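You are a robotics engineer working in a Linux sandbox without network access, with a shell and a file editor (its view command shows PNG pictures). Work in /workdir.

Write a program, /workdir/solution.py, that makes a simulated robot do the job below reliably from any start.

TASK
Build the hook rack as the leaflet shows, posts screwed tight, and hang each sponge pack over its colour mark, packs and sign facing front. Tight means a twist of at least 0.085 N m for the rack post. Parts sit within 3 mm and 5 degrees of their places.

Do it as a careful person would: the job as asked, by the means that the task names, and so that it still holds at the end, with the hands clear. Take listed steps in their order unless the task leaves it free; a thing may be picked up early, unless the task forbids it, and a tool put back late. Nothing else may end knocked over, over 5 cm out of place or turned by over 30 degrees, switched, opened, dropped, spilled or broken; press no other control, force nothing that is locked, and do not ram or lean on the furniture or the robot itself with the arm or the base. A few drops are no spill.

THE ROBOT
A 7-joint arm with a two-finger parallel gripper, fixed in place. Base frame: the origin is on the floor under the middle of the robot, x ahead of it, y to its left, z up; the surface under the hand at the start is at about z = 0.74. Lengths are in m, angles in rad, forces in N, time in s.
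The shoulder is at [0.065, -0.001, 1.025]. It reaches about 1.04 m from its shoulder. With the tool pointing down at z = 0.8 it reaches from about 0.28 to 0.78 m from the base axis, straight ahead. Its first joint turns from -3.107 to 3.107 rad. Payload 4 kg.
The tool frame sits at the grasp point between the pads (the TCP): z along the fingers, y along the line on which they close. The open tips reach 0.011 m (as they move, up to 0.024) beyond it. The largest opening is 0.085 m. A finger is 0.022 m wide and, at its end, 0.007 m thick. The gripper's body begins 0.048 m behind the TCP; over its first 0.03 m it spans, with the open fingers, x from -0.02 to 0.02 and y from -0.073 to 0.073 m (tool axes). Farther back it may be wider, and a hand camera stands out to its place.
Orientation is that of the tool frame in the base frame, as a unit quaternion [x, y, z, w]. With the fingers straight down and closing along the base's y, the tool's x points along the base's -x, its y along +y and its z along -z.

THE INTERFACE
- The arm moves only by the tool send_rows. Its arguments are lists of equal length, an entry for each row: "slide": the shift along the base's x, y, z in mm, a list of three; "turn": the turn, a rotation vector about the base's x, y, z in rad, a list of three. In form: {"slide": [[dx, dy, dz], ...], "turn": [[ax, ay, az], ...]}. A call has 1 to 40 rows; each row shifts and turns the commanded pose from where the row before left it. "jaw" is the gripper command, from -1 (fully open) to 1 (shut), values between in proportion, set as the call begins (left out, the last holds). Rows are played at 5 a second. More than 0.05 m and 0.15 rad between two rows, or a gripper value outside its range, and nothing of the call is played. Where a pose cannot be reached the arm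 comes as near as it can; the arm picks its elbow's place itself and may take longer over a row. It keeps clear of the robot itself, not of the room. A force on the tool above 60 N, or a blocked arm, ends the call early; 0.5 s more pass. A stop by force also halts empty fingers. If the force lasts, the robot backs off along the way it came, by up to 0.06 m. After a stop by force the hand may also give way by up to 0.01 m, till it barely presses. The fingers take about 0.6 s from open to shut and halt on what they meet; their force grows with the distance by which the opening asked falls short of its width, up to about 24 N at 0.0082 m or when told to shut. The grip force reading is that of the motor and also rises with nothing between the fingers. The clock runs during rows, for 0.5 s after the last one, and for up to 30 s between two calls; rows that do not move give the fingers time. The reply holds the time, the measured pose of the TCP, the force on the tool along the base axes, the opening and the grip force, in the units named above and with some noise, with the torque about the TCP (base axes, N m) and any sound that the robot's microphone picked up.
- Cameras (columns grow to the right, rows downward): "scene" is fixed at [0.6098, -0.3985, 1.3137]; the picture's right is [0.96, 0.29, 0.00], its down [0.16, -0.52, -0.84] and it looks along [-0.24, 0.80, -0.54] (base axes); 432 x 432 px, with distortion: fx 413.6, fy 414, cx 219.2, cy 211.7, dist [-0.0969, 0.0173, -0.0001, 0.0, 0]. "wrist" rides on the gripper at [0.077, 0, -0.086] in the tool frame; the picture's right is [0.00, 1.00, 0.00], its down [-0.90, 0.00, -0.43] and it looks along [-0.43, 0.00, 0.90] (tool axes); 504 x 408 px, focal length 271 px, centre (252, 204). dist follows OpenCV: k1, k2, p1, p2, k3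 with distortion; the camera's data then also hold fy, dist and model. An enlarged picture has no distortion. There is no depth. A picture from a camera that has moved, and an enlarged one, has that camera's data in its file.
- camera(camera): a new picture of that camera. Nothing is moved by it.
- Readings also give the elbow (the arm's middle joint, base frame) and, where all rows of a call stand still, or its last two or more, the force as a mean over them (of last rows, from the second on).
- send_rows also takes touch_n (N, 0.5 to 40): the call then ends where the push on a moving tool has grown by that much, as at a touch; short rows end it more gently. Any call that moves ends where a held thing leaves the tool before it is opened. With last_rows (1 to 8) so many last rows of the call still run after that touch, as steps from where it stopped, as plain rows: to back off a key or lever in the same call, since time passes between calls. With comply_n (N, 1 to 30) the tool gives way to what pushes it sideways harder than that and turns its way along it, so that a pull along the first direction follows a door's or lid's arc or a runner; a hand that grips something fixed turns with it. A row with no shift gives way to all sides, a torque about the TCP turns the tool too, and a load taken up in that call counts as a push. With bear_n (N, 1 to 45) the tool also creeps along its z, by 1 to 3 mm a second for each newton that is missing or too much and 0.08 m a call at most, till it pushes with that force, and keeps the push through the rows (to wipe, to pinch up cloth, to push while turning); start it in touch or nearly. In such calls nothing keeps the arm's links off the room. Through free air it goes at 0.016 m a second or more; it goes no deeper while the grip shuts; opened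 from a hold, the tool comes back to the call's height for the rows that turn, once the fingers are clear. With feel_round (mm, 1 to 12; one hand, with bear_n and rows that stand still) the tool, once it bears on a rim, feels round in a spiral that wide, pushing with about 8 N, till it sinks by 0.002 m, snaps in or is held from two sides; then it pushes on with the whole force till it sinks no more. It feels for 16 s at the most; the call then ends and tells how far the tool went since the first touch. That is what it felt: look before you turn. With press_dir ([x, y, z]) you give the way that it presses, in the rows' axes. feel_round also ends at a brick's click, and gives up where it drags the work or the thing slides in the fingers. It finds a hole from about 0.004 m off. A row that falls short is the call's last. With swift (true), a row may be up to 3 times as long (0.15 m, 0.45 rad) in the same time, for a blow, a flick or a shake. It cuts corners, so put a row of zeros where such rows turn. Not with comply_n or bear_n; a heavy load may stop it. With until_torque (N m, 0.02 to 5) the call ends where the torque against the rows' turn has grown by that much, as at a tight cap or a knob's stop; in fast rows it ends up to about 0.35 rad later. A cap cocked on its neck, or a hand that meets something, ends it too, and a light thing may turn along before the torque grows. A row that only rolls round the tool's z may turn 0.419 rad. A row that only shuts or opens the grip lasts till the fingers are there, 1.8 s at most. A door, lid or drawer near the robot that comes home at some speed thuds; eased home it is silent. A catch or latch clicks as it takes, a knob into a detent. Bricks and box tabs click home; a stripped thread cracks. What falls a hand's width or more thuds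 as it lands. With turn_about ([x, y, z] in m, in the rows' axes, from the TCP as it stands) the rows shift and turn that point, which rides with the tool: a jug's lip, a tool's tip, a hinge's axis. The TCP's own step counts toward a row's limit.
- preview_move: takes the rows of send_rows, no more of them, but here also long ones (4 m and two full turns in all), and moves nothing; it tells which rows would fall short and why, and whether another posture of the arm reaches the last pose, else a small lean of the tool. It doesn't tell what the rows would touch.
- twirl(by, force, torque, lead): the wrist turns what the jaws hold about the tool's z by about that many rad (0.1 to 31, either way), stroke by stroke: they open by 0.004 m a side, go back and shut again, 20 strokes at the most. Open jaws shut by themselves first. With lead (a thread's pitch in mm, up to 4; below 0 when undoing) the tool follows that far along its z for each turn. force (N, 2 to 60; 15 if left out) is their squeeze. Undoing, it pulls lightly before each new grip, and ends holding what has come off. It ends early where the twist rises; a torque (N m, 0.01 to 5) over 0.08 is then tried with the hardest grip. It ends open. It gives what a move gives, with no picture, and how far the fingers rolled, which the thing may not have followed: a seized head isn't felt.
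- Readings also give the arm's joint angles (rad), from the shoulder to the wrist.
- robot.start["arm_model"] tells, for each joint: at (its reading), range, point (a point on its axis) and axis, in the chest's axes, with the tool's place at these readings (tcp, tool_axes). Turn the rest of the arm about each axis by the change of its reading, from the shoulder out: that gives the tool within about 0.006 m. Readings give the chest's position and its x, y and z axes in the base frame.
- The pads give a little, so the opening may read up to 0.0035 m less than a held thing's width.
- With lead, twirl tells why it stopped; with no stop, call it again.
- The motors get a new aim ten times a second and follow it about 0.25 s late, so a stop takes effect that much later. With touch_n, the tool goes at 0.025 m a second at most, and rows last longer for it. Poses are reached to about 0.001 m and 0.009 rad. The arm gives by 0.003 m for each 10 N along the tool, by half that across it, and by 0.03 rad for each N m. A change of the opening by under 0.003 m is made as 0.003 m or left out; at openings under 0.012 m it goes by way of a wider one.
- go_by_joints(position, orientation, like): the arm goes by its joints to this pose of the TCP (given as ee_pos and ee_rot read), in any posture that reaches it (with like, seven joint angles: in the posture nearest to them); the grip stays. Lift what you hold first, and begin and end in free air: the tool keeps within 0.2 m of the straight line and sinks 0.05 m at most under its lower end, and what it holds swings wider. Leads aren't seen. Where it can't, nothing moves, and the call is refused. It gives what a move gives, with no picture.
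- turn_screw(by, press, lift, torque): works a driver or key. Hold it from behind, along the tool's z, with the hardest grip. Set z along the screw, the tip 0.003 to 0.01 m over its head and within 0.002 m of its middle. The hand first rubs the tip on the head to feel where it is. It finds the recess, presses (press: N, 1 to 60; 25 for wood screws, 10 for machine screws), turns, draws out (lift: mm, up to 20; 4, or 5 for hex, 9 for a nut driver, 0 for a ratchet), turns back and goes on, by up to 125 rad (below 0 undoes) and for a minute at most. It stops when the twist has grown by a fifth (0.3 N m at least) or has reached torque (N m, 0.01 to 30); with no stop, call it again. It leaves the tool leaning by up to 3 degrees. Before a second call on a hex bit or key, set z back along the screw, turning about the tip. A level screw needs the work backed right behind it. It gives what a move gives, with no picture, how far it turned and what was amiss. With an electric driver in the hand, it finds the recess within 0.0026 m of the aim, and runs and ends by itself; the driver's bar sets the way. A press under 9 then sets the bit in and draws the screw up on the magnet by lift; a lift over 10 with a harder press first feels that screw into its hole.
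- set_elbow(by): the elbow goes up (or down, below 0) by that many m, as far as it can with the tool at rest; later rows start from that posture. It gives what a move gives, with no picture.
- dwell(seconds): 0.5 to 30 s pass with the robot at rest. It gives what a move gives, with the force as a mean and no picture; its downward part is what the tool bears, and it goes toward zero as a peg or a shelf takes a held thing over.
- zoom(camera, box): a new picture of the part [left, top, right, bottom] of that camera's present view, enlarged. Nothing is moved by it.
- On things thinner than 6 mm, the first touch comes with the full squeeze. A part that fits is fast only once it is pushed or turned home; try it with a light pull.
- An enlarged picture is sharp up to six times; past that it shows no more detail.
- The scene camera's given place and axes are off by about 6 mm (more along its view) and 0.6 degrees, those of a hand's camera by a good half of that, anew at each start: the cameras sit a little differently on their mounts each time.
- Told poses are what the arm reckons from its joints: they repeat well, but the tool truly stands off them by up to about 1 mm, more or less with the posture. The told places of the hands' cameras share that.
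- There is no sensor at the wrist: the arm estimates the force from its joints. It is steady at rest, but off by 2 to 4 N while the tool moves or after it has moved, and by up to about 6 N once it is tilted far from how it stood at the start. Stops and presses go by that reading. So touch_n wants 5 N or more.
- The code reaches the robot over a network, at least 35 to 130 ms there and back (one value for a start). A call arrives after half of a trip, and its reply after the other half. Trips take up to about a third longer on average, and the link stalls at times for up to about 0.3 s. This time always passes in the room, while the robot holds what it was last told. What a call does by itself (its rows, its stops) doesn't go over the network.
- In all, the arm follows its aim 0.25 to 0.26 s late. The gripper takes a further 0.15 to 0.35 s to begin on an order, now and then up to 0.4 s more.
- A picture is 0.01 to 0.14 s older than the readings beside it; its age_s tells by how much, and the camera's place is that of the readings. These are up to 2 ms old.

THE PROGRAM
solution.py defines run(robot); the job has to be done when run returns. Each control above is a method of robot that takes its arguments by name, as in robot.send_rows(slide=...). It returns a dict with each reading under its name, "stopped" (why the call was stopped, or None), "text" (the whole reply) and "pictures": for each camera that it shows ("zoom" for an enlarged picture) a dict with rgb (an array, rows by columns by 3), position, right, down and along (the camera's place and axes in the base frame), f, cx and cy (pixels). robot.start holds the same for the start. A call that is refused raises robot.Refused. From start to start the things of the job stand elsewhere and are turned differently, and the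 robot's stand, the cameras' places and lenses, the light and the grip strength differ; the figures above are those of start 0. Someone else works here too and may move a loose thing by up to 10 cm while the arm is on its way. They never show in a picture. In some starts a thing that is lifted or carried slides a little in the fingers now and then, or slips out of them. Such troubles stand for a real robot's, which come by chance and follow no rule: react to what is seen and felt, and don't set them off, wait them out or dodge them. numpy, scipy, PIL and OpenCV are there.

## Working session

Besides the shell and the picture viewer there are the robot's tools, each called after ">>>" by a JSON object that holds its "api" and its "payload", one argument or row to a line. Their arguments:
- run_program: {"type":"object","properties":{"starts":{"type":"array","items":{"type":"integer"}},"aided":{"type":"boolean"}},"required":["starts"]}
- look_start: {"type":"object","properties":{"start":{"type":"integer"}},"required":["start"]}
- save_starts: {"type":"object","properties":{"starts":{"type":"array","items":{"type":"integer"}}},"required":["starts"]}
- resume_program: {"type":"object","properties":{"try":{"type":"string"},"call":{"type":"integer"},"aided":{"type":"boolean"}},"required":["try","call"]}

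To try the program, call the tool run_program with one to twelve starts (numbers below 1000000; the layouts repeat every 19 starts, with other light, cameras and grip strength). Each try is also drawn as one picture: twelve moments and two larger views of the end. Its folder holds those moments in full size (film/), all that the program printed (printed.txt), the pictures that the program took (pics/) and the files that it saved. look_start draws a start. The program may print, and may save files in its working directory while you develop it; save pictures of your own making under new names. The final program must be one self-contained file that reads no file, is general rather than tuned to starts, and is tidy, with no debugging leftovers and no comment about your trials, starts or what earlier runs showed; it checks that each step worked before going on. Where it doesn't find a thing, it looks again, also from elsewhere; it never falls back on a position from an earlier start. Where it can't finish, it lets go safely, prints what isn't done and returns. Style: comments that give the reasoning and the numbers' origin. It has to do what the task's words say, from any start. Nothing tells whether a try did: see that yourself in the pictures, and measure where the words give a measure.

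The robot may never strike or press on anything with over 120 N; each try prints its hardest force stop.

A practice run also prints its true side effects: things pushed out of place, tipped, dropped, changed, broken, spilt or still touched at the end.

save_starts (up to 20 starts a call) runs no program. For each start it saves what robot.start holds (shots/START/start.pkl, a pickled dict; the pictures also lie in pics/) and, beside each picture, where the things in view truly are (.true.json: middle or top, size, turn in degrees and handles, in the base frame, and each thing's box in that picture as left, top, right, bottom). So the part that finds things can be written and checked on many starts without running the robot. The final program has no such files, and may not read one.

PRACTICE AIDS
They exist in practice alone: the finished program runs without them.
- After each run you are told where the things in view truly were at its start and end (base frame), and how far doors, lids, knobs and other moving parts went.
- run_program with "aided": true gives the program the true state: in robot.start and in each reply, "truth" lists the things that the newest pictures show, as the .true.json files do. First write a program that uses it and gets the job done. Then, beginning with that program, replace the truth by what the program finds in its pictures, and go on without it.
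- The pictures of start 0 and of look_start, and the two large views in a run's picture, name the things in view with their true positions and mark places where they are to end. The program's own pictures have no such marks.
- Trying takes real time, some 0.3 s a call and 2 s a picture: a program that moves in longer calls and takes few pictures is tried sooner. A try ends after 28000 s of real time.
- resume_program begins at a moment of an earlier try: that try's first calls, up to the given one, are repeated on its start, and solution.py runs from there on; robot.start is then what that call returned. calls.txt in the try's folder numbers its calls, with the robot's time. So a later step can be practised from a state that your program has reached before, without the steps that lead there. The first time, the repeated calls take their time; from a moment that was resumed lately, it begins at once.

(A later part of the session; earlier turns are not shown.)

```bash
cd /workdir && cat src/g_scene.py
```

```text
# ---------------------------------------------------------------- what is where

def resting(shape, about_x=0, about_y=0):
    """The shape turned by these degrees, with its lowest point at height 0."""
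    R = turn(Y * about_y * DEG) @ turn(X * about_x * DEG)
    return shift(z=-apply(R, shape.corners)[:, 2].min()) @ R


class Grip:
    """A way to hold a part: the tool's pose in the part's frame.

    The fingertips end depth beyond the point and come along down, but for a lean (in degrees) about
    the line on which they close. They open by play on each side first. Not every grip will do for
    fitting the part. To reach a thin part far out, the hand may take it askew, tipped toward one
    pad: the part rights itself between the pads as they close.
    """

    def __init__(self, point, closing, down, lean, width, depth, cost, fits, play, skew):
        approach = turn(closing * lean * DEG)[:3, :3] @ down
        self.tool = pose(point + approach * (depth - fingertip(width)), frame(approach, closing))
        self.take = self.tool @ turn(X * skew * DEG, Z * (fingertip(width) - 8))
        self.width, self.gap, self.fits = width, width + 2 * play, fits
        self.cost = cost + abs(lean) / 40 + abs(skew) / 10 + (8 - play) / 6


def grips(point, closing, leans, width, depth, cost=0.0, fits=True, skews=(0,), down=-Z):
    """Grips with the camera on either side, and with ample or little room for the fingers."""
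    return [Grip(np.array(point), side * closing, down, side * lean, width, depth, cost, fits, play, skew)
            for lean in leans for side in (1, -1) for play in (8, 4) for skew in skews]


def either(*angles):
    return sorted({*angles, *(-a for a in angles)})


class Kind:
    """A kind of part.

    rests lists the ways in which it may lie, the usual ones first, each with the turn about the
    vertical after which its edges look the same. spins are the turns about its own z that make no
    difference to the job. sure is the least share of edges that a clear view of it confirms. back is
    how far from a grip the fingertips are well above the whole part. front gives points of its
    printed face that are pale and points that are coloured; on its back they aren't both. glint is a
    shape with the edges that show best from afar. leans are the turns about x and y (in degrees) near
    which it may be found after it has dropped onto something. props are the turns about x at which
    it is let go when no grip can stand it up at once: it then leans on a post, or topples on.
    """

    def __init__(self, name, shape, rests, sure, back=0, holds=(), spins=(0,), front=None, glint=None,
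                 leans=(), props=()):
        self.name, self.shape, self.rests, self.sure, self.back = name, shape, rests, sure, back
        self.holds, self.spins, self.front, self.glint = holds, spins, front, glint or shape
        self.leans = [resting(shape, *angles) for angles in leans]
        self.props = [shift(z=3) @ resting(shape, angle) for angle in props]  # the lower finger needs room
        self.middle = (shape.corners.min(0) + shape.corners.max(0)) / 2
        self.long = bool(np.ptp(shape.corners[:, 0]) > 200)  # bar and sign, which span both posts
        # How much lower it may come to hang, and still be held: posts, bar and sign have the length for more.
        self.sag = 45 if np.ptp(shape.corners, axis=0).max() > 150 else 20

    @cached_property
    def grips(self):
        """Those of the holds in which the open hand stays clear of the part itself."""
        return [grip for grip in self.holds
                if hand(round(grip.gap)).distance(apply(inv(grip.take), self.shape.cloud)).min() > 1.5]


HALF, FULL = np.pi, 2 * np.pi
# A post can be screwed in only if it is held from above. Leaning grips, near its centre of mass,
# serve to stand it up or to fetch it from afar.
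POSTS = Kind("post", POST, [(resting(POST), 0), (resting(POST, 94), FULL)], 0.33, 75,
             grips((0, 0, 96), X, [0], 14, 0)
             + grips((0, 0, 100), X, either(30, 45), 14, 10, 0.5, False)
             + grips((0, 0, 55), X, either(40, 50, 60, 75), 14, 2, 0, False)
             + grips((0, 0, 55), X, either(90, 105, 120, 135), 14, 5, 0, False)
             + [g for z in (32, 80, 100) for g in grips((0, 0, z), X, either(60, 90, 120, 140), 14, 4, 2, False)],
             spins=np.arange(24) * 15 * DEG, leans=[(x, 0) for x in (15, 30, 50, 70, 82, 104, 115)],
             glint=Shape([rod((0, 0, 0), (0, 0, 14), 15), rod((0, 0, 14), (0, 0, SHOULDER), 5),
                          rod((0, 0, SHOULDER), (0, 0, POST_HEIGHT), 3.2)], step=1))
# Bar and sign are held off their middle, toward the camera, so that it sees one of the rings.
# A bar that lies on its side is fitted with the hand level. One on its back is toppled on its side.
BARS = Kind("bar", BAR, [(resting(BAR), HALF), (resting(BAR, 90), FULL), (resting(BAR, 180), HALF)], 0.6, 45,
            [g for x in (-42, 42) for g in grips((x, 0, 3), Y, [0], 6, 0)
             + grips((x, 0, 6), Y, either(0, 15, 30), 6, 0, 0.2, skews=either(0, 7, 14)) if g.tool[0, 0] * x > 0]
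            + [g for x in (-35, 35) for g in grips((x, 0, 9), Z, either(25, 35), 18, 0, 1, down=Y)
               + grips((x, -3, 9), Z, either(45, 55), 18, 0, 1, down=Y)
               + grips((x, 0, 5), Y, either(0, 15), 6, 0, 1, False, down=Z)]
            + [g for x in either(0, 35) for g in grips((x, 0, 9), Z, either(0, 12), 18 - 3 * (x == 0), 2, 1, False, down=Y)],
            spins=(0, HALF), leans=list(itertools.product((0, 90), (4, 9, 16, 28))), props=[125])
# A sign that lies flat is taken by a ring, short of the ring's middle so that the lower finger stays
# off the table as the sign is propped up. At 50 degrees it needs a friction of 0.35 not to slide.
SIGNS = Kind("sign", SIGN, [(resting(SIGN), HALF), (resting(SIGN, 101), FULL)], 0.6, 50,
             [g for x, cost in ((-42, 0), (42, 0), (-85, 1.5), (85, 1.5))
              for g in grips((x, 0, 22 + 8 * cost), Y, either(0, 15, 30), 4, 0, cost, skews=either(0, 7, 14))
              if g.tool[0, 0] * x > 0]
             + [g for side in (-1, 1) for down in (Y, -Y)
                for g in grips((side * 130.5, 0, 9), Z, [0], 18, -1, 1, False, down=down)
                + grips((side * 127, 0, 9), Z, either(15), 18, -2.6, 1.5, False, down=down)],
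             front=([(x, -2, 28) for x in (-98, -82, 82, 98)], [(x, -2, 40) for x in (-62, -55, 55, 62)]),
             leans=[(x, 0) for x in (20, 40, 60, 80)] + list(itertools.product((0, 95), (4, 10, 20))),
             props=either(50))
PACKS = Kind("pack", PACK, [(resting(PACK), HALF), (resting(PACK, 90), FULL), (resting(PACK, 0, 90), FULL)], 0.5, 58,
             grips((0, 0, 54), X, either(0, 5, 10, 15, 30, 45, 60), 44, 6)
             + grips((0, 0, 32), X, either(75, 90, 110, 130), 44, 6, 1, False, either(0, 15))
             + [g for z in (18, 38)
                for g in grips((0, 0, z), X, either(30, 45, 60, 80, 100, 125, 150, 180), 44, 2, 1.5, False)]
             + grips((0, 0, 35), Y, either(0, 30, 45, 60, 90, 110, 130), 30, 6, 1, False, either(0, 15)),
             front=([(x, -15, z) for x in (-11, 11) for z in (37, 42)],
                    [(x, -15, z) for x in (-3, 3) for z in (17, 20)]),
             leans=[(a, 0) for a in (22, 45, 68, 112, 135)] + [(0, a) for a in (22, 45, 68, 112)]
             + list(itertools.product((25, 90), (-55, -25, 25, 55))))
# A hook is held across its saddle, with the fingertips short of its rod. In a tight spot it is
# fetched by the rod, which the hand can come at from all round.
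HOOKS = Kind("hook", HOOK, [(resting(HOOK, *angles), FULL) for angles in ((4, 0), (0, 90), (0, -90), (-9, 180))],
             0.44, 45,
             grips((0, 0, ROD_Z), Y, either(0, 15, 30, 45, 60), 12.6, -4.7)
             + grips((0, 0, ROD_Z), Y, either(45), 12.6, -7.2, 0.3)
             + [g for x in (-10, 10) for g in grips((x, 0, ROD_Z), Y, either(0, 15), 12.6, -4.7, 0.6)]
             + grips((0, 0, 2), Y, either(90), 12.6, 3, 0, False)
             + grips((0, 0, ROD_Z), Y, either(120, 135), 12.6, -3.8, 0, False)
             + grips((0, 0, -5), X, either(0, 20), 16, 6, 1, False)
             + [g for roll in (*either(0, 20, 70, 90, 110, 160), 180) for y in (-24, -42) for lean in either(0, 20, 40)
                for g in grips((0, y, ROD_Z), turn(Y * roll * DEG)[:3, 0], [lean], 3.5, 2.5 - abs(lean) / 8, 1.2, False,
                               down=-turn(Y * roll * DEG)[:3, 2])],
             leans=list(itertools.product(either(35, 60), (0, 90, -90, 180))) + [(0, a) for a in either(45, 135)])
HOLDERS = Kind("holder", HOLDER, [(resting(HOLDER), FULL)], 0.5)
STOCK = ((SIGNS, 1), (BARS, 1), (PACKS, 3), (POSTS, 2), (HOLDERS, 1), (HOOKS, 3))


class Thing:
    """A part with its pose, and how well the last pictures of it matched."""

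    def __init__(self, kind, T, score=1.0):
        self.kind, self.pose, self.score = kind, T, score
        self.colour, self.faced = None, not kind.front  # faced: whether its front is told from its back
        self.strayed = False  # it had gone missing, and no close look has yet confirmed that this is it
        self.tried = []  # the poses from which it had to be moved, so that it isn't put back there
        self.snags = 0  # how often no grip was found for it; its like go first, which may make room

    @property
    def middle(self):
        return apply(self.pose, self.kind.middle)

    @property
    def solid(self):
        return self.kind.shape.moved(self.pose)

    @property
    def doubtful(self):
        return self.strayed or self.score < 0.9 * self.kind.sure

    def overlaps(self, other):
        """Whether the two would have to pass through each other.

        Unlike parts may nest closely, and so seem to enter each other. The sign is too thin to allow for that.
        """
        near = 0.5 if other.kind is self.kind else -0.3 if other.kind is SIGNS else -1.5
        return (other.solid.distance(apply(self.pose, self.kind.shape.cloud[::3])) < near).mean() > 0.12

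    def same_as(self, other):
        return other.kind is self.kind and np.abs(apply(other.pose - self.pose, self.kind.shape.corners)).max() < 6

    def settled(self, steps):
        """The pose in which it would come to rest on the table and on some level boxes."""
        T, shape = self.pose, self.kind.shape
        for _ in range(2):
            points, middle = apply(T, np.vstack([shape.corners, shape.cloud[::7]])), apply(T, self.kind.middle)
            ground = np.max([np.where((np.abs(apply(inv(P), points)) < half)[:, :2].all(1), P[2, 3] + half[2], TABLE)
                             for P, half, _ in steps], axis=0)
            # As low as it can sink, tilting a little, with no point under the ground.
            rise = np.column_stack([np.ones(len(points)), np.cross(points - middle, Z)[:, :2]])
            lift, *tilt = linprog([1, 0, 0], -rise, points[:, 2] - ground,
                                  bounds=[(None, None), (-0.15, 0.15), (-0.15, 0.15)]).x
            T = shift(z=lift) @ turn((*tilt, 0), middle) @ T
        return T

    def remeasured(self, views, others, closely=False, leaning=False):
        """The part as these views show it.

        From afar only a hook is taken to lean on things, unless told. A close look also tries the part
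        further along its length, since a long part's edges match nearly as well when it has been shifted.
        """
        free = 6 if closely or leaning or self.kind is HOOKS else 1
        length = np.eye(3)[np.ptp(self.kind.shape.corners, axis=0).argmax()]
        guesses = [self.pose @ pose(d * length) for d in ((0, -6, 6, -12, 12) if closely else (0,))]
        if closely and self.kind.long:
            further = [self.pose @ shift(x) for x in range(-130, 131, 5)]
            guesses += sorted(further, key=lambda T: -match(self.kind.shape, T, views, others, 2))[:3]
        if closely and self.kind is BARS:  # only its shallow notches tell which way up it is
            guesses += [T @ turn(Y * HALF, BARS.middle) for T in guesses]
        return Thing(self.kind, *best_fit(self.kind.shape, guesses, views, (3, 3, free, free, free, 3),
                                          (6, 3, 1.5, 0.7)[not leaning:], others, jolts=25 * closely))

    def read_print(self, views, others):
        """Turn the pose so that the print is on its front, if the views make that plain."""
        evidence = 0.0
        for view, side in itertools.product(views, (1, -1)):
            points = apply(self.pose, np.array(self.kind.front) * [1, side, 1])
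            squarely = -side * self.pose[:3, 1] @ unit(view.eye - self.middle)
            if squarely > 0.25 and view.shows(points.reshape(-1, 3), others).all():
                rgb = view.colours(points) + 1
                pale, coloured = (1 - rgb.min(2) / rgb.max(2)).mean(1)
                evidence += side * squarely * np.clip(0.65 - pale / coloured, -0.35, 0.35)
        self.faced = abs(evidence) > 0.08  # a square view of one face is worth 0.35
        if self.faced and evidence < 0:
            self.pose = self.pose @ turn(Z * HALF)


def best_views(views, thing, others=None):
    """The five finest of the views that show most of a thing."""
    cloud = thing.kind.shape.cloud
    points = apply(thing.pose, cloud[np.linspace(0, len(cloud) - 1, 40).astype(int)])
    return sorted((v for v in views if v.shows(points, others).mean() > 0.45),
                  key=lambda v: np.linalg.norm(v.eye - thing.middle) / v.focal)[:5]


def hue(views, points, others=None):
    """The most strongly coloured of what the points show, as a direction that shade and glare don't change."""
    rgb = np.vstack([view.colours(points[None])[0][view.shows(points, others)] for view in views])
    rgb = rgb[np.argsort(np.ptp(rgb, axis=1))[len(rgb) // 2:]]
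    return unit(np.median(unit(rgb - rgb.mean(1, keepdims=True)), axis=0))


class Scene:
    """Everything known about the table."""

    def __init__(self, base):
        self.base, self.adrift = base, False  # adrift: the base has moved since it was measured
        self.leaflet = None
        self.loose, self.fitted = [], {}
        self.first_views, self.first_things = [], []  # of the first search, before anything was handled
        self.clutter = NOTHING
        self.strangers = NOTHING  # the clutter as it was when all parts were known, so none was among it
        self.table_colour = None
        self.ground = np.zeros((0, 2))  # the outline of what is surely table
        self.mirages = []  # matches from afar that a close look didn't bear out

    def things(self, without=None):
        return [t for t in [*self.loose, *self.fitted.values()] if t is not without]

    def missing(self, kind):
        return dict(STOCK)[kind] - sum(t.kind is kind for t in self.things())

    @property
    def complete(self):
        return not any(self.missing(kind) for kind, _ in STOCK if kind.holds)

    def neighbour(self, points, within, without):
        """The loose part that lies nearest to the points, if one is within that distance."""
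        parts = [(t.solid.distance(points).min(), t) for t in self.loose if t.kind.holds and t is not without]
        return min([(within, None), *parts], key=lambda part: part[0])[1]

    def shapes(self, without=None):
        return ([(BASE, self.base)] + [(LEAFLET, self.leaflet)] * (self.leaflet is not None)
                + [(t.kind.shape, t.pose) for t in self.things(without)])

    def others(self, without=None):
        """All that may hide a thing."""
        return Shape([solid for shape, T in self.shapes(without) for solid in shape.moved(T).solids])

    def obstacles(self, without=None):
        return np.vstack([self.clutter] + [apply(T, shape.cloud) for shape, T in self.shapes(without)])

    def possible(self, thing):
        """A match that reaches well into the table or the base is a false one."""
        points = apply(thing.pose, thing.kind.shape.cloud[::3])
        plate = Shape(BASE.solids[:1]).moved(self.base)
        overhangs = len(self.ground) and not self.on_table(points[points[:, 2].argmin()])
        return points[:, 2].min() > TABLE - (15 if overhangs else 5) and plate.distance(points).min() > -4.5

    def scenery(self, thing):
        """Whether a match was there already when all such parts were known to be elsewhere, and so is a false one."""
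        alike = [first for first in self.first_things if first.kind is thing.kind]
        if len(alike) < dict(STOCK)[thing.kind] or any(map(thing.overlaps, self.first_things)):
            return False
        views = best_views(self.first_views, thing)
        return fit(thing.kind.shape, thing.pose, views, (1, 1, 1, 0.5, 0.5, 0.5), (1.5, 0.7))[1] > 0.5 * thing.score

    def note_ground(self, bare):
        """Note what is surely table. The floor may look the same, so bare points count only in the
        rectangle that the standing things span; the leaflet stands square to the table's edges."""
        standing = [thing.solid for thing in self.loose if thing.score > 1.2 * thing.kind.sure]
        corners = np.vstack([s.corners for s in [*standing, BASE.moved(self.base), LEAFLET.moved(self.leaflet)]])
        corners = corners[corners[:, 2] < TABLE + 6]
        spanned, square = apply(inv(self.leaflet), corners)[:, :2], apply(inv(self.leaflet), bare)[:, :2]
        within = ((square > spanned.min(0) - 10) & (square < spanned.max(0) + 10)).all(1)
        ground = np.vstack([self.ground, corners[:, :2], bare[within, :2]])
        self.ground = ground[ConvexHull(ground).vertices]

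    def inland(self, points):
        """How far points lie within what is surely table."""
        sides = ConvexHull(self.ground).equations
        return -(points[..., :2] @ sides[:, :2].T + sides[:, 2]).max(-1)

    def on_table(self, points):
        return self.inland(points) > 0

    def move_rack(self, base):
        for thing in self.fitted.values():
            thing.pose = base @ inv(self.base) @ thing.pose
        self.base = base

    def remeasure_rack(self, views, slack):
        """Move the base, and all that is fitted to it, to where the views show them."""
        parts = [solid for thing in self.fitted.values() for solid in thing.solid.moved(inv(self.base)).solids]
        rack = Shape(BASE.solids + parts, BASE.drawn, 3)
        others = sum((thing.solid for thing in self.loose), LEAFLET.moved(self.leaflet))
        near, far = (fit(rack, self.base, views, (by, by, 0.1, 0.01, 0.01, by / 4), (*reaches, 1.5, 0.7, 0.5), others)
                     for by, reaches in ((slack, [2 * slack]), (6, [8, 4])))
        base, score = far if far[1] > near[1] + 0.1 else near  # it hardly moves unless it was knocked
        LOG('rack', apply(inv(self.base), base[:3, 3]), round(rotvec(base @ inv(self.base))[2] / DEG, 2), round(score, 2), round(far[1] - near[1], 2))
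        self.adrift = score < 0.35  # a true match is about twice as good
        if self.adrift:
            raise Trouble("the rack isn't where it was")
        self.move_rack(base)

    def field(self, views, middle, half, step=2.5):
        """What the views show of a patch of the table, without the things that are known."""
        field = Field(views, middle, half, self.table_colour, step)
        for shape, T in self.shapes():
            field.explain(shape, T, flat=shape in (BASE, HOLDER))
        return field

    def take_stock(self, views, middle, half, leaning=False):
        """Check the loose parts that the views show, and search them for the ones that are missing."""
        for thing in list(self.loose):
            others = self.others(thing)
            near = best_views(views, thing, others)
            if len(near) > 1:
                now = thing.remeasured(near, others, leaning=leaning)
                thing.pose, thing.score = now.pose, now.score
                if now.score < 0.7 * thing.kind.sure:
                    self.loose.remove(thing)
        field = self.field(views, middle, half)

        def guesses(kind, count):
            yield from ((poses, False) for poses in self.guesses(field, kind, count))
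            if leaning:  # its angle is then known only roughly, which a coarser grid forgives
                coarse = self.field(views, middle, half, 2.5 if kind is HOOKS else 4)
                yield [T for lean in kind.leans for T in coarse.search(kind.glint, lean, count + 3)], True

        for kind, _ in STOCK:
            missing = self.missing(kind)
            if kind is HOOKS and missing > 0:
                field.ignore_wider(26)  # a hook's saddle is 22 mm at most
            for thing in self.identify(views, kind, missing, guesses(kind, missing)) if missing > 0 else []:
                if kind is PACKS:
                    thing.colour = hue(best_views(views, thing), apply(thing.pose, PACK.cloud[::5]))
                thing.strayed = bool(self.first_views)
                self.loose.append(thing)
                field.explain(kind.shape, thing.pose, flat=kind is HOLDERS)
        if not self.first_views:
            self.first_views, self.first_things = views, [Thing(thing.kind, thing.pose) for thing in self.loose]
        LOG('stock', *[f'{t.kind.name}{t.middle[0]:.0f},{t.middle[1]:.0f},{t.middle[2]:.0f}:{t.score:.2f}' for t in self.loose])
        return field

    def new_heaps(self):
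        """The places of the three largest unknown things that haven't always been there."""
        points = self.clutter[cKDTree(self.strangers).query(self.clutter, distance_upper_bound=20)[0] > 20]
        points, heaps = points[LEAFLET.distance(apply(inv(self.leaflet), points)) > 45], []
        while len(points) > 10 and len(heaps) < 3:
            heaps.append(points[cKDTree(points).query_ball_point(points, 30, return_length=True).argmax()])
            points = points[np.linalg.norm(points - heaps[-1], axis=1) > 120]
        return heaps

    def perches(self, kind):
        """The poses at which a part may hang in the rack if it has slipped over it, in its place or not."""
        if kind is HOOKS and "bar" in self.fitted:
            return [self.base @ shift(x, BAR_Y, BAR_Z + NOTCH_FLOOR + 1.5) @ turn(Z * spin) @ turn(X * HOOK_SAG)
                    for x in range(-105, 106, 7) for spin in (0, HALF)]
        if kind is PACKS:
            return [pose(apply(hook.pose, (0, y, ROD_Z - 3)) - HOLE_Z * Z, self.base[:3, :3]) @ turn(Z * yaw * DEG)
                    for hook in self.fitted.values() if hook.kind is HOOKS
                    for y in range(-56, -19, 6) for yaw in either(0, 15, 30)]
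        if not kind.long or len(self.fitted) < 2:
            return []
        # One ring runs down its pin, till it is home or jams. The other does too, or stands on its pin, or misses it.
        home = BAR_Z + BAR_HEIGHT * (kind is SIGNS)
        return [self.base @ shift(0, BAR_Y, z) @ turn(Z * yaw * DEG, x * X) @ turn(Y * np.sign(x) * rise * DEG, x * X)
                for z in np.arange(home, PLATE + POST_HEIGHT + 1, 6) for x, _ in STUDS
                for yaw, rise in [(0, 0), (0, 4), *((yaw, -4) for yaw in either(0, 3, 6, 9))]]

    def hazards(self):
        """Points that cover where in the rack a part may hang, as long as it isn't known where it is."""
        unsure = [kind for kind, _ in STOCK if self.missing(kind) or any(t.kind is kind and t.doubtful for t in self.loose)]
        points = np.vstack([NOTHING] + [apply(T, kind.shape.cloud) for kind in unsure for T in self.perches(kind)])
        return 8 * np.unique((points / 8).round(), axis=0)

    def guesses(self, field, kind, count):
        """Lists of poses at which parts of a kind may lie, the likeliest list first."""
        holders = [thing for thing in self.loose if thing.kind is HOLDERS]
        for holder in holders if kind is HOOKS else []:
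            yield [holder.pose @ shift(x, 0, RAIL) @ turn(X * 3 * DEG) for x in range(-55, 56, 5)]
        yield self.perches(kind)
        if kind is SIGNS and "bar" in self.fitted:  # or it lies across the hooks
            yield [T for angle in (50, 70, 90, 110)
                   for T in field.search(SIGN, shift(z=HOOKS_Z) @ resting(SIGN, angle), 4)]
        # The plate and the holder's foot are of one height.
        steps = BASE.moved(self.base).solids[:1] + [holder.solid.solids[0] for holder in holders]
        for height, (rest, period) in itertools.product((0, PLATE), kind.rests):
            shape = kind.glint if period == FULL else kind.shape
            poses = field.search(shape, shift(z=height) @ rest, count + 8, period)
            # From afar, one end may pass for the other.
            poses += [turn(Z * HALF, apply(T, kind.middle)) @ T for T in poses[:count + 2] if period == FULL]
            settled = [Thing(kind, T).settled(steps) for T in poses]
            yield poses + [S for S, T in zip(settled, poses) if abs(apply(S - T, kind.middle)[2]) > 2]

    def identify(self, views, kind, count, guesses):
        """The best matches of a kind that show in two views and don't share their place with anything."""
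        others, taken = self.others(), self.things()

        def measured(things, **how):
            seen = [(thing, best_views(views, thing, others)) for thing in things]
            return [thing.remeasured(near, others, **how) for thing, near in seen if len(near) > 1]

        def distinct(things, most):
            best = []
            for thing in sorted(things, key=lambda t: -t.score):
                if (len(best) < most and self.possible(thing) and not any(map(thing.same_as, self.mirages))
                        and not any(map(thing.overlaps, best + taken)) and not self.scenery(thing)):
                    best.append(thing)
            return best

        found = []
        for poses, leaning in guesses:
            found = distinct(found + measured([Thing(kind, T) for T in poses], leaning=leaning), count + 3)
            if sum(t.score > kind.sure for t in found) >= count:
                return found[:count]
        return [t for t in distinct(measured(found, closely=True), count) if t.score > 0.75 * kind.sure]


def clearance(points, shape, T):
    """How far a shape at a pose stays from the points and from the table, up to 40 mm."""
    points = apply(inv(T), points)
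    points = points[((points > shape.corners.min(0) - 40) & (points < shape.corners.max(0) + 40)).all(1)]
    above = apply(T, shape.corners)[:, 2].min() - TABLE
    return min(40, above, shape.distance(points).min() if len(points) else 40)
```

```bash
cd /workdir && cat /tmp/t5.py; cat tools/plain.py; cat src/y_debug.py src/z_run.py src/i_run.py; cat tools/brief.sh
```

```text
exec(open('/workdir/tools/plain.py').read())
for run,snap in (('028_start0','2'),('035_start29','2')):
    job=dry(run,snap); s=job.scene; slot=job.undone()[0]; thing=job.candidates(slot)[0]; route=job.route(slot)
    if run[2]=='8' and thing.pose[2,2]>0: thing.pose=thing.pose@turn(Y*HALF,BARS.middle)
    if run[2]=='5': thing.pose=load('/tmp/bar29.pkl')
    print(run,slot.name,desc(thing.pose),thing.score)
    fitting=job.fitting_grips(thing,route); rests=job.rests(thing); pts=s.obstacles(thing)
    starts=[[thing.pose@turn(Z*a)] for a in BARS.spins]
    can=[g for g in BARS.grips if job.first_clear(BARS,g.take,job.ranked(g.take,starts),pts,g.width,g.gap)[1]]
    f=lambda gs:sorted({(g.width,round(g.tool[0,3]),*g.tool[:3,2].round(2).tolist()) for g in gs})
    print(' takes',f(can)); print(' fitting',[x for x in f(fitting) if x[0]==18])
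    for rest in rests:
        print(' rest',rest[2,2].round(2),[len(l) for l in job.free_places(thing,rest,pts)],[len(job.parking(thing,rest,o,(),2.5)) for o in (fitting,BARS.grips)])
"""plain.py RUN[:seed] ... : the planning of the whole job without a robot. A seed moves one thing by up to 10 cm."""
exec(open('/workdir/tools/dev.py').read())
_LOG=LOG
def LOG(*a): pass
def SNAP(*a): pass
class NoView:
    def edges(s,*a): return []
class DryArm(Arm):
    def play(s,poses,rest=2,**o):
        if poses:
            s.reply['joint angles'][6]=float(np.clip(np.unwrap([s.reply['joint angles'][6],*(s.posture(T)[3] for T in poses)])[-1],-3.05,3.05)); s.tool=poses[-1]
    def jaws(s,o): s.opening=max(o,s.job.grip.width) if s.job.held else o
    def picture(s): return NoView()
    def close_up(s,p): return NoView()
class Dry(Job):
    def confirm(s,t,again): s.close_ups(t); t.strayed=False; t.score=max(t.score,t.kind.sure); return True
    def hunt(s,a): pass
    def measure_hold(s,in_rack=False): s.held.pose=s.arm.tool@s.hold
    def check(s,*a): return True
    def screw(s,P): return True
    def finish(s): s.level_bar()
    def find_rack(s): s.scene.base=s.goal; s.scene.adrift=False
    def clear_round(s,points,within,without=None):
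        if within==12:
            A=np.column_stack([BASE.cloud,np.ones(len(points))]); s.goal=np.vstack([np.linalg.lstsq(A,points,rcond=None)[0].T,[0,0,0,1]])
        return Job.clear_round(s,points,within,without)
    def pick(s,t,g,start): Job.pick(s,t,g,start); s.trace.append(f"{t.kind.name[:2]}{np.degrees(np.arccos(min(1,-(start@g.take)[2,2]))):.0f}")
    def set_down(s,route):
        t=s.held; Job.set_down(s,route); t.pose=route[-1]; s.trace[-1]+=f">{np.degrees(np.arccos(t.pose[2,2].clip(-1,1))):.0f}"
        if t.kind is HOOKS: t.pose=shift(z=-2.5)@t.pose
        if t.kind is BARS and -0.8<t.pose[2,2]<-0.3:
            t.pose=pose((*t.pose[:2,3],TABLE))@turn(Z*bearing(t.pose[:3,0]))@turn(Z*HALF*(t.pose[2,1]<0))@resting(BAR,90)
    def push(s,t,way,inward,outward):
        Job.push(s,t,way,inward,outward); P=t.pose
        s.trace.append(f"S{np.linalg.norm(way):.0f}")
        if (np.abs(apply(inv(s.scene.base),t.middle)[:2])>(145,60)).any(): t.pose=shift(z=TABLE-t.solid.corners[:,2].min())@P
        t.pose=t.settled(BASE.moved(s.scene.base).solids[:1])
Scene.remeasure_rack=lambda *a:None
def dry(run,snap='0'):
    job=RESTORE(None,load(f'/workdir/runs/{run}/snap{snap}.pkl')); job.__class__=Dry; a=job.arm; a.__class__=DryArm; a.job=job; job.trace=[]
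    a.reply={'joint angles':[0,0,0,1.8,0,1,0],'time_s':0,'grasp_force':0}; a.opening=85; a.force=np.zeros(3)
    a.tool=pose(a.shoulder+430*heading(.8)+65*Z,tool_axes(.8,15*DEG))
    class R: Refused=KeyboardInterrupt
    job.robot=R
    for k,_ in STOCK:
        for g in k.holds: g.cost=g.__dict__.setdefault('cost0',g.cost)
    return job
def disturb(job,rng):
    sc=job.scene
    for _ in range(200):
        t=rng.choice([t for t in sc.loose if t.kind.holds and (t.kind is not HOOKS or t.middle[2]<752)]); d=rng.uniform(30,100)*heading(rng.uniform(0,7))
        P=pose(d)@turn(Z*rng.normal()*.3,t.middle)@t.pose
        if t.kind.shape.distance(apply(inv(P),sc.obstacles(t))).min()>12 and sc.on_table(apply(P,t.kind.shape.corners)).all(): t.pose=P; return t.kind.name
def go(job,name):
    import io,contextlib
    global SETBACKS; SETBACKS=2
    t0=time.time(); o=io.StringIO()
    with contextlib.redirect_stdout(o): ok=job.build()
    print(name,*[x for x in job.trace if '>' in x or x[0]=='S'],o.getvalue().replace('Setback: ','').replace('\n','; '),'' if ok else 'FAIL',f'{time.time()-t0:.0f}s',flush=True)
ALL='029_start0 031_start1 031_start2 035_start22 030_start4 031_start5 035_start25 035_start26 029_start8 035_start28 035_start29 035_start30 025_start12 030_start13 028_start14 031_start15 017_start16 031_start17 028_start18'.split()
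if sys.argv[0].endswith('plain.py'):
    for a in sys.argv[1:]:
        run,*more=a.split(':'); run,*snap=run.split('@'); job=dry(ALL[int(run)] if run.isdigit() else run,*snap)
        go(job,a+(' '+disturb(job,np.random.default_rng(int(more[0]))) if more else ''))

import pickle as _pk, traceback as _tb
_ST={'robot':None,'n':0,'truth':[],'views':[]}
INJECT={'pack':0.3,'post':0.25,'sign':0.4,'bar':0.3,'hook':0.12,'max':2}
_RNG=np.random.default_rng()
def desc(T): return f"{T[:3,3].round(1)} yaw {bearing(T[:3,0])/DEG:.1f} z{T[:3,2].round(3)}"
def LOG(*a):
    np.set_printoptions(precision=2,suppress=True,linewidth=200)
    if _ST['robot'] is None: print(*a)
    else: print(f"[{_ST['n']}]",*a,file=open('log.txt','a'))
def MARK(s): LOG('MARK',s)
def KEEP(view,picture):
    if _ST['robot'] is not None:
        _pk.dump(dict(pic={k:v for k,v in picture.items() if k!='rgb'},jpg=cv2.imencode('.png',picture['rgb'])[1],tool=view.tool,opening=view.opening,mount=inv(view.told)@view.camera),open(f"v{_ST['n']:04d}.pkl",'wb'))
def TRUTH(t): return ''
class Counting:
    def __init__(s,r): s.r=r; s.start=r.start; s.Refused=r.Refused; _ST['robot']=r
    def __getattr__(s,k):
        f=getattr(s.r,k)
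        def g(**kw):
            _ST['n']+=1
            job=_ST.get('job')
            if k=='send_rows' and job is not None:
                if job.held is None: _ST['fuse']=None
                elif _ST.get('fuse') is None:
                    _ST['fuse']=int(_RNG.integers(22,48)) if _RNG.random()<INJECT.get(job.held.kind.name,0) and _ST.get('drops',0)<INJECT.get('max',99) else 10**6
                elif 'touch_n' not in kw or job.held.kind is PACKS:
                    n=len(kw['slide'])
                    if n>_ST['fuse'] and n>3:
                        m=max(1,_ST['fuse']); f(slide=kw['slide'][:m],turn=kw['turn'][:m]); _ST['n']+=1
                        r=f(slide=kw['slide'][m:m+3],turn=kw['turn'][m:m+3],jaw=float(1-(job.grip.width+12)/42.5))
                        _ST['fuse']=10**6; _ST['drops']=_ST.get('drops',0)+1
                        LOG('INJECT',job.held.kind.name,apply(inv(job.scene.base),1000*np.array(r['ee_pos'])).round())
                        return dict(r,stopped='test drop')
                    _ST['fuse']-=n
            return f(**kw)
        return g
def SNAP(job,i):
    K={k.name:k for k,_ in STOCK}
    def th(t): return (t.kind.name,t.pose,t.score,t.colour,t.faced)
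    s=job.scene; a=job.arm
    d=dict(n=_ST['n'],i=i,base=s.base,leaflet=s.leaflet,loose=[th(t) for t in s.loose],fitted={k:th(t) for k,t in s.fitted.items()},clutter=s.clutter.astype(np.float16),tc=s.table_colour,marks=job.mark_colours,ground=s.ground,strangers=s.strangers.astype(np.float16),
           arm={k:getattr(a,k) for k in ('shoulder','upper','fore','wrist','mount','lens')})
    _pk.dump(d,open(f'snap{i}_{job.setbacks}.pkl' if job.setbacks else f'snap{i}.pkl','wb')); LOG('SNAP',i,job.setbacks,'time',a.reply['time_s'])
def RESTORE(robot,d):
    K={k.name:k for k,_ in STOCK}
    def th(x):
        t=Thing(K[x[0]],x[1],x[2]); t.colour=x[3]; t.strayed=x[0]=='hook' and x[2]<0.55; t.faced=x[4] if len(x)>4 else t.faced; return t
    job=Job.__new__(Job); a=Arm.__new__(Arm); a.robot=job.robot=robot; a.__dict__.update(d['arm']); job.arm=a
    job.held=job.grip=job.hold=None; job.surveyed=True; job.setbacks=0; _ST['n']=d['n']
    if robot is not None:
        a.note(robot.send_rows(slide=[[0,0,0]],turn=[[0,0,0]])); a.whole=View(robot.camera(camera='wrist')['pictures']['wrist']); a.size=np.array([504,408])
    s=job.scene=Scene(d['base']); s.leaflet=d['leaflet']; s.first_things=[th(x) for x in d.get('first',[])]; s.first_views=[a.whole] if robot else []; s.loose=[th(x) for x in d['loose']]; s.fitted={k:th(x) for k,x in d['fitted'].items()}
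    s.clutter=d['clutter'].astype(float); s.table_colour=d['tc']; job.mark_colours=d['marks']
    s.strangers=d.get('strangers',d['clutter']).astype(float)
    if 'ground' in d: s.ground=d['ground']
    else: s.note_ground(np.zeros((0,3)))
    return job
def REPORT(job):
    job.look_from(apply(job.scene.base,(0,0,100)),-170,0,260,35)
    r=job.robot.camera(camera='wrist'); T=r.get('truth') or []; job.arm.view(r['pictures']['wrist'])
    b=[t for t in T if t['name']=='hook rack base']
    if not b: return
    B=pose(1000*np.array(b[0]['centre'])-11*Z)@turn(Z*b[0]['yaw']*DEG)
    LOG('TRUE',*[f"{t['name'].split()[-1]}{apply(inv(B),1000*np.array(t['centre'])).round().astype(int).tolist()}y{wrap((t['yaw']-b[0]['yaw'])*DEG)/DEG:.0f}t{t.get('tilt')}".replace(' ','') for t in T if t['name'].split()[-1] in ('hook','pack','sign','bar','post')])

def VARIANT(job,slot,route):
    v=_ST.get('variant'); arm=job.arm
    if not v or slot.kind is not SIGNS: return
    back=job.scene.base[:3,1]
    for dy,dz,tilt in v:
        arm.move(pose(dy*back+dz*Z)@turn(job.scene.base[:3,0]*tilt*DEG,apply(job.scene.base,(0,BAR_Y,BAR_Z+18)))@arm.tool,1.0)
        LOG('variant',dy,dz,tilt,(arm.force@job.scene.base[:3,:3]).round(1))
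def TILTS(job):
    r=job.robot.camera(camera='scene'); T=r.get('truth') or []
    LOG('TILTS',_ST.get('variant'),[(t['name'].split()[-1][0],t.get('tilt')) for t in T if t['name'].split()[-1] in ('hook','sign','bar')])

RESUME=None
DRILL=None
def run(robot):
    global SETBACKS
    SETBACKS=5
    robot=Counting(robot)
    try:
        if RESUME:
            import base64,zlib
            d=_pk.loads(zlib.decompress(base64.b64decode(RESUME))); job=RESTORE(robot,d)
        else:
            job=Job(robot)
        _ST['job']=job
        ok=job.build()
        for k in range(DRILL[1] if DRILL else 0):
            if not ok: break
            LOG('DRILL',k); _ST['drops']=0
            thing=job.scene.fitted.pop(DRILL[0]); job.scene.loose.append(thing)
            try: job.park(thing)
            except Trouble as t: LOG('TROUBLE',t); job.setbacks+=1
            ok=job.build()
        if not ok: job.give_up()
        print('DONE' if ok else ('NOT DONE',job.undone()[0].name if job.undone() else ''))
        SNAP(job,99); REPORT(job)
    except Exception:
        LOG(_tb.format_exc()); print(_tb.format_exc()[-300:])


def run(robot):
    job, done = Job(robot), False
    try:
        done = job.build()
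    finally:
        if done:
            print("The rack is built, and every part was seen in its place.")
        else:
            job.give_up()
            print("Not done:", ", ".join(slot.name for slot in job.undone()) or "the last check of the rack")
#!/bin/bash
# brief.sh RUN : troubles, injections and the worst checks of each start
for d in /workdir/runs/$1_*; do echo "== $(basename $d)"; grep -E "TROUBLE|INJECT|DIP|flipped|missed|Error|TRUE" $d/log.txt | sed "/TRUE/!s/^\(.\{100\}\).*/\1/"
grep CHECK $d/log.txt | sed 's/.*CHECK //' | awk '{n=$1; if($2!~/^\[/) n=substr($1,1,1) $2; printf "%s %s/%s ", n, $(NF-2), $(NF-1)} END{print ""}'; done
```

```bash
cd /workdir && cat src/a_head.py src/c_models.py src/f_arm.py
```

```text
"""Build the hook rack: posts, notched bar, hooks, sponge packs, sign.

The wrist camera is first calibrated on the rack's base. The parts are then found by matching
models of their edges to its pictures. Each part is measured closely before it is gripped, once
more in the fingers before it is fitted, and again after it has been let go.

Lengths are in mm and angles in rad unless a name or a comment says otherwise. A pose is a
4 x 4 matrix in the robot's base frame.
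"""
import itertools
from contextlib import suppress
from functools import cached_property, lru_cache

import cv2
import numpy as np
from scipy.optimize import linprog
from scipy.spatial import ConvexHull, cKDTree
from scipy.spatial.transform import Rotation

X, Y, Z = np.eye(3)
DEG = np.pi / 180
NOTHING = np.zeros((0, 3))  # an empty set of points
TABLE = 740.0  # height of the work surface, as given with the robot


class Trouble(Exception):
    """A step didn't work out. The caller looks afresh and tries again."""


class Lost(Trouble):
    """A thorough search for a part was in vain, so there is little use in many more."""


# ---------------------------------------------------------------- poses

def unit(v):
    return v / np.maximum(np.linalg.norm(v, axis=-1, keepdims=True), 1e-9)


def cross(a, b):
    """As np.cross, which is slow for single vectors."""
    return np.array([a[1] * b[2] - a[2] * b[1], a[2] * b[0] - a[0] * b[2], a[0] * b[1] - a[1] * b[0]])


def pose(place=(0, 0, 0), axes=np.eye(3)):
    T = np.eye(4)
    T[:3, :3], T[:3, 3] = axes, place
    return T


def shift(x=0.0, y=0.0, z=0.0):
    return pose((x, y, z))


def turn(vector, about=(0, 0, 0)):
    """The rotation by a rotation vector about a point."""
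    R = cv2.Rodrigues(np.asarray(vector, float))[0]
    return pose(about - R @ about, R)


def rotvec(T):
    return Rotation.from_matrix(T[:3, :3]).as_rotvec()


def inv(T):
    return pose(-T[:3, :3].T @ T[:3, 3], T[:3, :3].T)


def apply(T, points):
    return np.asarray(points, float) @ T[:3, :3].T + T[:3, 3]


def frame(z, y):
    """Axes (as columns) with the given z, and with y as near to the given one as can be."""
    x = unit(np.cross(y, z))
    return np.column_stack([x, np.cross(unit(z), x), unit(z)])


def heading(angle):
    return np.array([np.cos(angle), np.sin(angle), 0.0])


def bearing(v):
    return np.arctan2(v[1], v[0])


def wrap(angle):
    return (angle + np.pi) % (2 * np.pi) - np.pi


def angle_between(a, b):
    return np.arccos(np.clip(unit(a) @ unit(b), -1, 1))


# ---------------------------------------------------------------- the parts and the hand
# Sizes were measured in rectified close-ups. Each part's frame has z up and y to the back, as
# the part sits in the finished rack, and its origin in the middle of the face that it rests on.

PLATE = 12.0                        # thickness of the base
STUDS = ((-125, 35), (125, 35))     # M8, 10 mm high
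MARKS = (-70, 0, 70)                # x of the colour marks, and of the notches above them
MARK_Y, MARK_RADIUS = -35, 12.9
SHOULDER, POST_HEIGHT = 120.0, 157.0
BAR_HEIGHT, NOTCH_FLOOR = 18.0, 15.0
RING_HEIGHT, BORE = 18.0, 4.65      # the rings at the ends of bar and sign, and their inner radius
ROD_Z, BEND_Y, HOOK_TIP = -13.9, -54.3, (0, -63.1, -8.1)
RAIL = 40.0                         # height of the rail on which the hooks wait in their holder
HOLE_Z = 74.0                       # the 10 mm hole in a pack's tab


def rings():
    solids = [rod((x, 0, 0), (x, 0, RING_HEIGHT), 8.7) for x, _ in STUDS]
    return solids, [circle((x, 0, z), BORE, step=1) for x, _ in STUDS for z in (0, RING_HEIGHT)]


def bar_shape():
    solids, drawn = rings()
    solids.append(box((-117, 117), (-3, 3), (0, NOTCH_FLOOR)))
    limits = [-117, *[x + side * 11.7 for x in MARKS for side in (-1, 1)], 117]
    solids += [box(xs, (-3, 3), (NOTCH_FLOOR, BAR_HEIGHT)) for xs in zip(limits[::2], limits[1::2])]
    drawn += [line((x + side * 8.6, -3, NOTCH_FLOOR), (x + side * 8.6, 3, NOTCH_FLOOR), step=1)
              for x in MARKS for side in (-1, 1)]
    return Shape(solids, drawn, step=3)


BASE = Shape([box((-145, 145), (-60, 60), (0, PLATE))]
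             + [rod((x, y, PLATE), (x, y, PLATE + 9), 3.9) for x, y in STUDS],
             [circle((x, MARK_Y, PLATE + 0.2), MARK_RADIUS, step=2) for x in MARKS], step=6)
POST = Shape([rod((0, 0, 0), (0, 0, 14), 15), rod((0, 0, 14), (0, 0, SHOULDER), 7),
              rod((0, 0, SHOULDER), (0, 0, 153), 4), rod((0, 0, 153), (0, 0, POST_HEIGHT), 2.5)])
BAR = bar_shape()
# From close above, a ring's top shows its bore and both edges of its chamfer. The box only makes it a shape.
RIMS = Shape([box((-1, 1), (-1, 1), (8, 10))],
             [circle((x, 0, RING_HEIGHT - below), radius, step=step) for x, _ in STUDS
              for below, radius, step in ((0, BORE, 0.6), (0, 8.1, 1.5), (0.8, 8.9, 1.5))])
SIGN = Shape(rings()[0] + [box((-117.7, 117.7), (-2, 2), (4, 51.8))], rings()[1], step=4)
HOOK = Shape([box((-8, 8), (-6.3, 6.3), (0, 3)), box((-8, 8), (-6.3, -3.3), (-19, 0)),
              box((-8, 8), (3.3, 6.3), (-19, 0)), rod((0, -6.3, ROD_Z), (0, BEND_Y, ROD_Z), 1.75),
              rod((0, BEND_Y, ROD_Z), HOOK_TIP, 1.75)], step=1.5)
# A pack is 44 x 30 mm, but its rounded edges show 0.4 mm further in.
PACK = Shape([box((-21.6, 21.6), (-14.6, 14.6), (0, 59.7)), box((-17.7, 17.7), (-0.75, 0.75), (59.7, 90))],
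             [circle((0, y, HOLE_Z), 5, Y, step=1.2) for y in (-0.75, 0.75)])
HOLDER = Shape([box((-65, 65), (-35, 20), (0, 12)), box((-65, 65), (-3, 3), (12, RAIL))], step=4)
LEAFLET = Shape([rod((0, 0, 0), (0, 192, 265), (210, 1))], step=6)
LEAFLET_FOOT = Shape([rod((0, 0, 0), (0, 58, 80), (210, 1))], step=6)  # what pictures of the table show of it


def fingertip(opening):
    """How far the tips reach beyond the TCP: 11 mm when open, more as the 57.5 mm links swing in."""
    return np.sqrt(57.5 ** 2 - (opening / 2 - 5.7) ** 2) - 33.0


def pads(opening):
    tip = fingertip(opening)
    return [box((-11, 11), (side * opening / 2, side * (opening / 2 + 7)), (tip - 37.5, tip))
            for side in (-1, 1)]


@lru_cache(None)
def hand(opening):
    """The gripper, its cameras and the wrist in the tool frame, sized from scene pictures."""
    tip, y = fingertip(opening), opening / 2
    solids = pads(opening)
    for s in (-1, 1):
        solids += [box((-7, 7), (s * y, s * (y + 13)), (tip - 37.5, tip - 8)),
                   rod((0, s * (y + 8), tip - 40), (0, s * (y + 25), tip - 52), (14, 7)),
                   rod((0, s * (y + 7.5), tip - 45), (0, s * 13, -77), (20, 6.5)),
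                   rod((0, s * (y + 25), tip - 52), (0, s * (54 + y / 4), -68 - y / 2), (14, 8))]
    return Shape(solids + [box((-20, 20), (-38, 38), (-80, -48)),
                           box((-20, 20), (-60, 60), (-98, -70)),
                           rod((0, 0, -90), (0, 0, -200), 39),
                           rod((0, 0, -200), (0, 0, -360), 46),
                           box((-56, -30), (-16, 16), (-120, -82)),
                           box((35, 98), (-18, 18), (-125, -82)),
                           box((35, 75), (-46, 46), (-165, -138))])


# ---------------------------------------------------------------- moving the arm

def tool_axes(yaw, pitch=0.0):
    """Fingers down with the camera on the side of yaw; pitch tips the fingers toward that side."""
    return (turn(Z * yaw) @ turn(-Y * pitch))[:3, :3] @ np.diag([1.0, -1.0, -1.0])


def tool_yaw(T):
    """The tool's turn about the vertical, whatever its lean."""
    return np.arctan2(T[1, 0] + T[0, 1], T[0, 0] - T[1, 1])


def glide(a, b, speed, spin=None, roll=0.0, bow=np.zeros(3)):
    """One pose a row from a to b, easing in and out. speed is the peak in mm a row.

    spin is the turn about the vertical, for when it isn't to go the short way round. roll may add a
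    whole turn about the fingers. bow is how far the way's middle lies off the straight line.
    """
    spin = wrap(tool_yaw(b) - tool_yaw(a)) if spin is None else spin
    lean = rotvec(inv(a) @ turn(-Z * spin) @ b)
    way = b[:3, 3] - a[:3, 3]
    # A row may turn 0.15 rad; the easing's peak is 1.5 times its mean.
    n = int(1.5 * max(np.linalg.norm(way + 2 * bow) / speed, (abs(spin) + abs(roll) + np.linalg.norm(lean)) / 0.14)) + 1
    shares = [t * t * (3 - 2 * t) for t in np.arange(1, n + 1) / n]
    return [pose(a[:3, 3] + s * way + 4 * s * (1 - s) * bow,
                 (turn(Z * spin * s) @ a @ turn(lean * s) @ turn(Z * roll * s))[:3, :3]) for s in shares]


LEAST_BACK = 30      # the hand starts and ends a grip at least this far back along its fingers
HIGH = TABLE + 350   # at this height the hand is well above everything, the leaflet too


class Arm:
    """The robot's controls in terms of tool poses."""

    def __init__(self, robot):
        self.robot = robot
        self.note(robot.start)
        model = robot.start["arm_model"]
        joints = 1000 * (np.array(model["point"]) + robot.start["chest position"])
        self.shoulder = np.array([*joints[0, :2], joints[1, 2]])
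        self.upper, self.fore, self.wrist = (np.linalg.norm(a - b) for a, b in (
            (joints[1], joints[3]), (joints[3], joints[5]), (joints[5], self.tool[:3, 3])))
        self.mount = np.eye(4)  # how the wrist camera truly sits, seen from where it is told to
        self.whole = View(robot.start["pictures"]["wrist"])
        self.size = np.array(self.whole.rgb.shape[1::-1])
        self.lens = inv(self.tool) @ self.whole.told

    def note(self, reply):
        self.reply = reply
        self.tool = pose(1000 * np.array(reply["ee_pos"]), Rotation.from_quat(reply["ee_rot"]).as_matrix())
        self.opening = 1000 * reply["grip_width"]
        self.force = np.array(reply["contact_force"])
        return reply["stopped"]

    def azimuth(self, T):
        return bearing(T[:3, 3] - self.wrist * T[:3, 2] - self.shoulder)

    def posture(self, T):
        """The wrist's distance from the shoulder, and the last three joints' angles with the elbow on top."""
        x, z = T[:3, 0], T[:3, 2]
        span = T[:3, 3] - self.wrist * z - self.shoulder
        d = np.linalg.norm(span)
        out, aside = span / d, heading(bearing(span) + np.pi / 2)
        along = min((d * d + self.fore ** 2 - self.upper ** 2) / (2 * d * self.fore), 1)
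        forearm = along * out - np.sqrt(max(1 - along ** 2, 0)) * cross(out, aside)
        hinge = unit(cross(forearm, z))
        return (d, np.arctan2(-z @ aside, z @ cross(aside, forearm)), angle_between(forearm, z),
                np.arctan2(x @ hinge, x @ cross(z, hinge)))

    def cramped(self, T):
        """By how much a pose is too near the robot to be easy; 50 mm nearer still it can't be reached."""
        wrist, tcp = T[:3, 3] - self.wrist * T[:3, 2] - self.shoulder, T[:2, 3] - self.shoulder[:2]
        return max(0, 370 - np.linalg.norm(wrist), 230 - np.linalg.norm(tcp))

    def strain(self, T):
        """0 for an easy pose, more near the joints' limits, infinite out of reach."""
        (d, twist, bend, roll), cramped = self.posture(T), self.cramped(T)
        # The wrist bends by 2.04 at most, and flips over if it is led past straight.
        if not (cramped < 50 and d < self.upper + self.fore - 12 and 0.25 < bend < 1.9 and abs(twist) < 2.1):
            return np.inf
        # A straight elbow makes the joints whirl; the last joint stops at 3.05.
        return (max(cramped, d - 690) / 30 + max(0, 0.5 - bend) * 4 + max(0, bend - 1.6) * 3
                + max(0, abs(twist) - 1.3) * 2 + max(0, abs(roll) - 2.3) * 1.5)

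    def can_follow(self, poses):
        """Whether all are within reach, without winding up the last joint. The elbow lends it a little."""
        rolls = np.unwrap([self.reply["joint angles"][6], *(self.posture(T)[3] for T in poses)])
        return all(self.strain(T) < np.inf for T in poses) and abs(rolls[-1]) < 3.25 and np.abs(rolls).max() < 3.5

    def raise_elbow(self):
        """The elbow drifts sideways as the hand turns, until some joint meets its limit."""
        if abs(self.reply["joint angles"][2]) > 0.7 and abs(self.posture(self.tool)[3]) < 2.8:
            t, q, T = self.reply['time_s'], self.reply['joint angles'], self.tool  #DBG
            self.note(self.robot.set_elbow(by=0.3))
            LOG('elbow', round(self.reply['time_s'] - t, 1), q, self.reply['joint angles'], (self.tool - T)[:3, 3])

    @property
    def flipped(self):
        _, _, elbow, _, twist, bend, _ = self.reply["joint angles"]
        return abs(elbow) > 2.2 or abs(twist) > 2.4 or bend < 0

    def play(self, poses, rest=2, **options):
        """Go through the poses, one a row, then rest for some rows. Tells why it was stopped."""
        poses = [self.tool, *poses]
        poses += poses[-1:] * rest
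        slides = [(b[:3, 3] - a[:3, 3]).tolist() for a, b in zip(poses, poses[1:])]
        turns = [rotvec(b @ inv(a)).tolist() for a, b in zip(poses, poses[1:])]
        for i in range(0, len(slides), 40):
            stopped = self.note(self.robot.send_rows(slide=slides[i:i + 40], turn=turns[i:i + 40], **options))
            if stopped:
                LOG('stopped', self.tool[:3, 3], self.force, self.opening, stopped[:90], self.reply.get('sound'))
                return stopped
        return None

    def move(self, goal, speed=20, **options):
        return self.play(glide(self.tool, goal, speed), **options)

    def jaws(self, opening):
        self.play([], rest=1, jaw=float(np.clip(1 - opening / 42.5, -1, 1)))

    def view(self, picture):
        view = View(picture, self.mount, opening=self.opening)
        view.tool = view.told @ inv(self.lens)
        KEEP(view, picture)
        return view

    def zoom(self, low, high):
        return self.robot.zoom(camera="wrist", box=np.round([*low, *high]).astype(int).tolist())["pictures"]["zoom"]

    def picture(self):
        return self.view(self.robot.camera(camera="wrist")["pictures"]["wrist"])

    def close_up(self, points):
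        """A picture enlarged to frame the points."""
        self.whole.told = self.tool @ self.lens
        self.whole.remount(self.mount)
        pixels = np.clip(self.whole.project(points)[0], 0, self.size)
        half = self.size / 2 * np.clip(((np.ptp(pixels, axis=0) + 24) / self.size).max(), 0.25, 1)
        middle = np.clip((pixels.min(0) + pixels.max(0)) / 2, half, self.size - half)
        return self.view(self.zoom(middle - half, middle + half))

    def mosaic(self):
        """The whole view twice as fine, put together from its enlarged quarters."""
        half = self.size / 2
        tiles = [[self.zoom(half * (i, j), half * (i + 1, j + 1)) for i in (0, 1)] for j in (0, 1)]
        return self.view(dict(tiles[0][0], rgb=stitch(*(tile["rgb"] for row in tiles for tile in row))))

    def viewpoint(self, eye, yaw, pitch):
        """The tool pose that puts the camera at a place: further out if that is too near, leant if it is too far."""
        T = pose(axes=tool_axes(yaw, pitch * DEG))
        T, out = pose(eye - (T @ self.lens)[:3, 3]) @ T, pose(10 * heading(bearing(eye - self.shoulder)))
        while self.cramped(T):
            T = out @ T
        return self.within_reach(T, (T @ self.lens)[:3, 3])

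    def within_reach(self, T, about):
        """The pose, leant in or out about a point as far as the arm needs to reach it with ease."""
        axis = np.cross(heading(bearing(about - self.shoulder)), Z)
        leans = sorted(range(-20, 45, 4), key=abs)
        return min((turn(axis * lean * DEG, about) @ T for lean in leans), key=lambda P: max(self.strain(P), 0.3))

    def drawn_back(self, T, by):
        """The pose drawn back along the fingers by that much, or as far as the arm's reach allows."""
        poses = [T @ shift(z=-back) for back in np.linspace(by, LEAST_BACK, 5)]
        return min(poses, key=lambda P: max(self.strain(P), 0.8))

    def unwind(self):
        """Go high over the table by the joints, into the plain posture with the elbow up."""
        self.move(shift(z=max(0, HIGH - self.tool[2, 3])) @ self.tool, 40)
        azimuth = self.azimuth(self.tool)
        for radius in (430, 560):
            T = pose(self.shoulder + radius * heading(azimuth) + 65 * Z, tool_axes(azimuth, 15 * DEG))
            try:
                return self.note(self.robot.go_by_joints(position=(T[:3, 3] / 1000).tolist(),
                                                         orientation=Rotation.from_matrix(T[:3, :3]).as_quat().tolist(),
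                                                         like=[float(azimuth), 0.0, 0.0, 1.8, 0.0, 1.0, 0.0]))
            except self.robot.Refused:  # further out the joints have more room
                self.move(pose(150 * heading(azimuth)) @ self.tool, 40)
                self.raise_elbow()
        raise Trouble("the arm can't find back to its plain posture")
```

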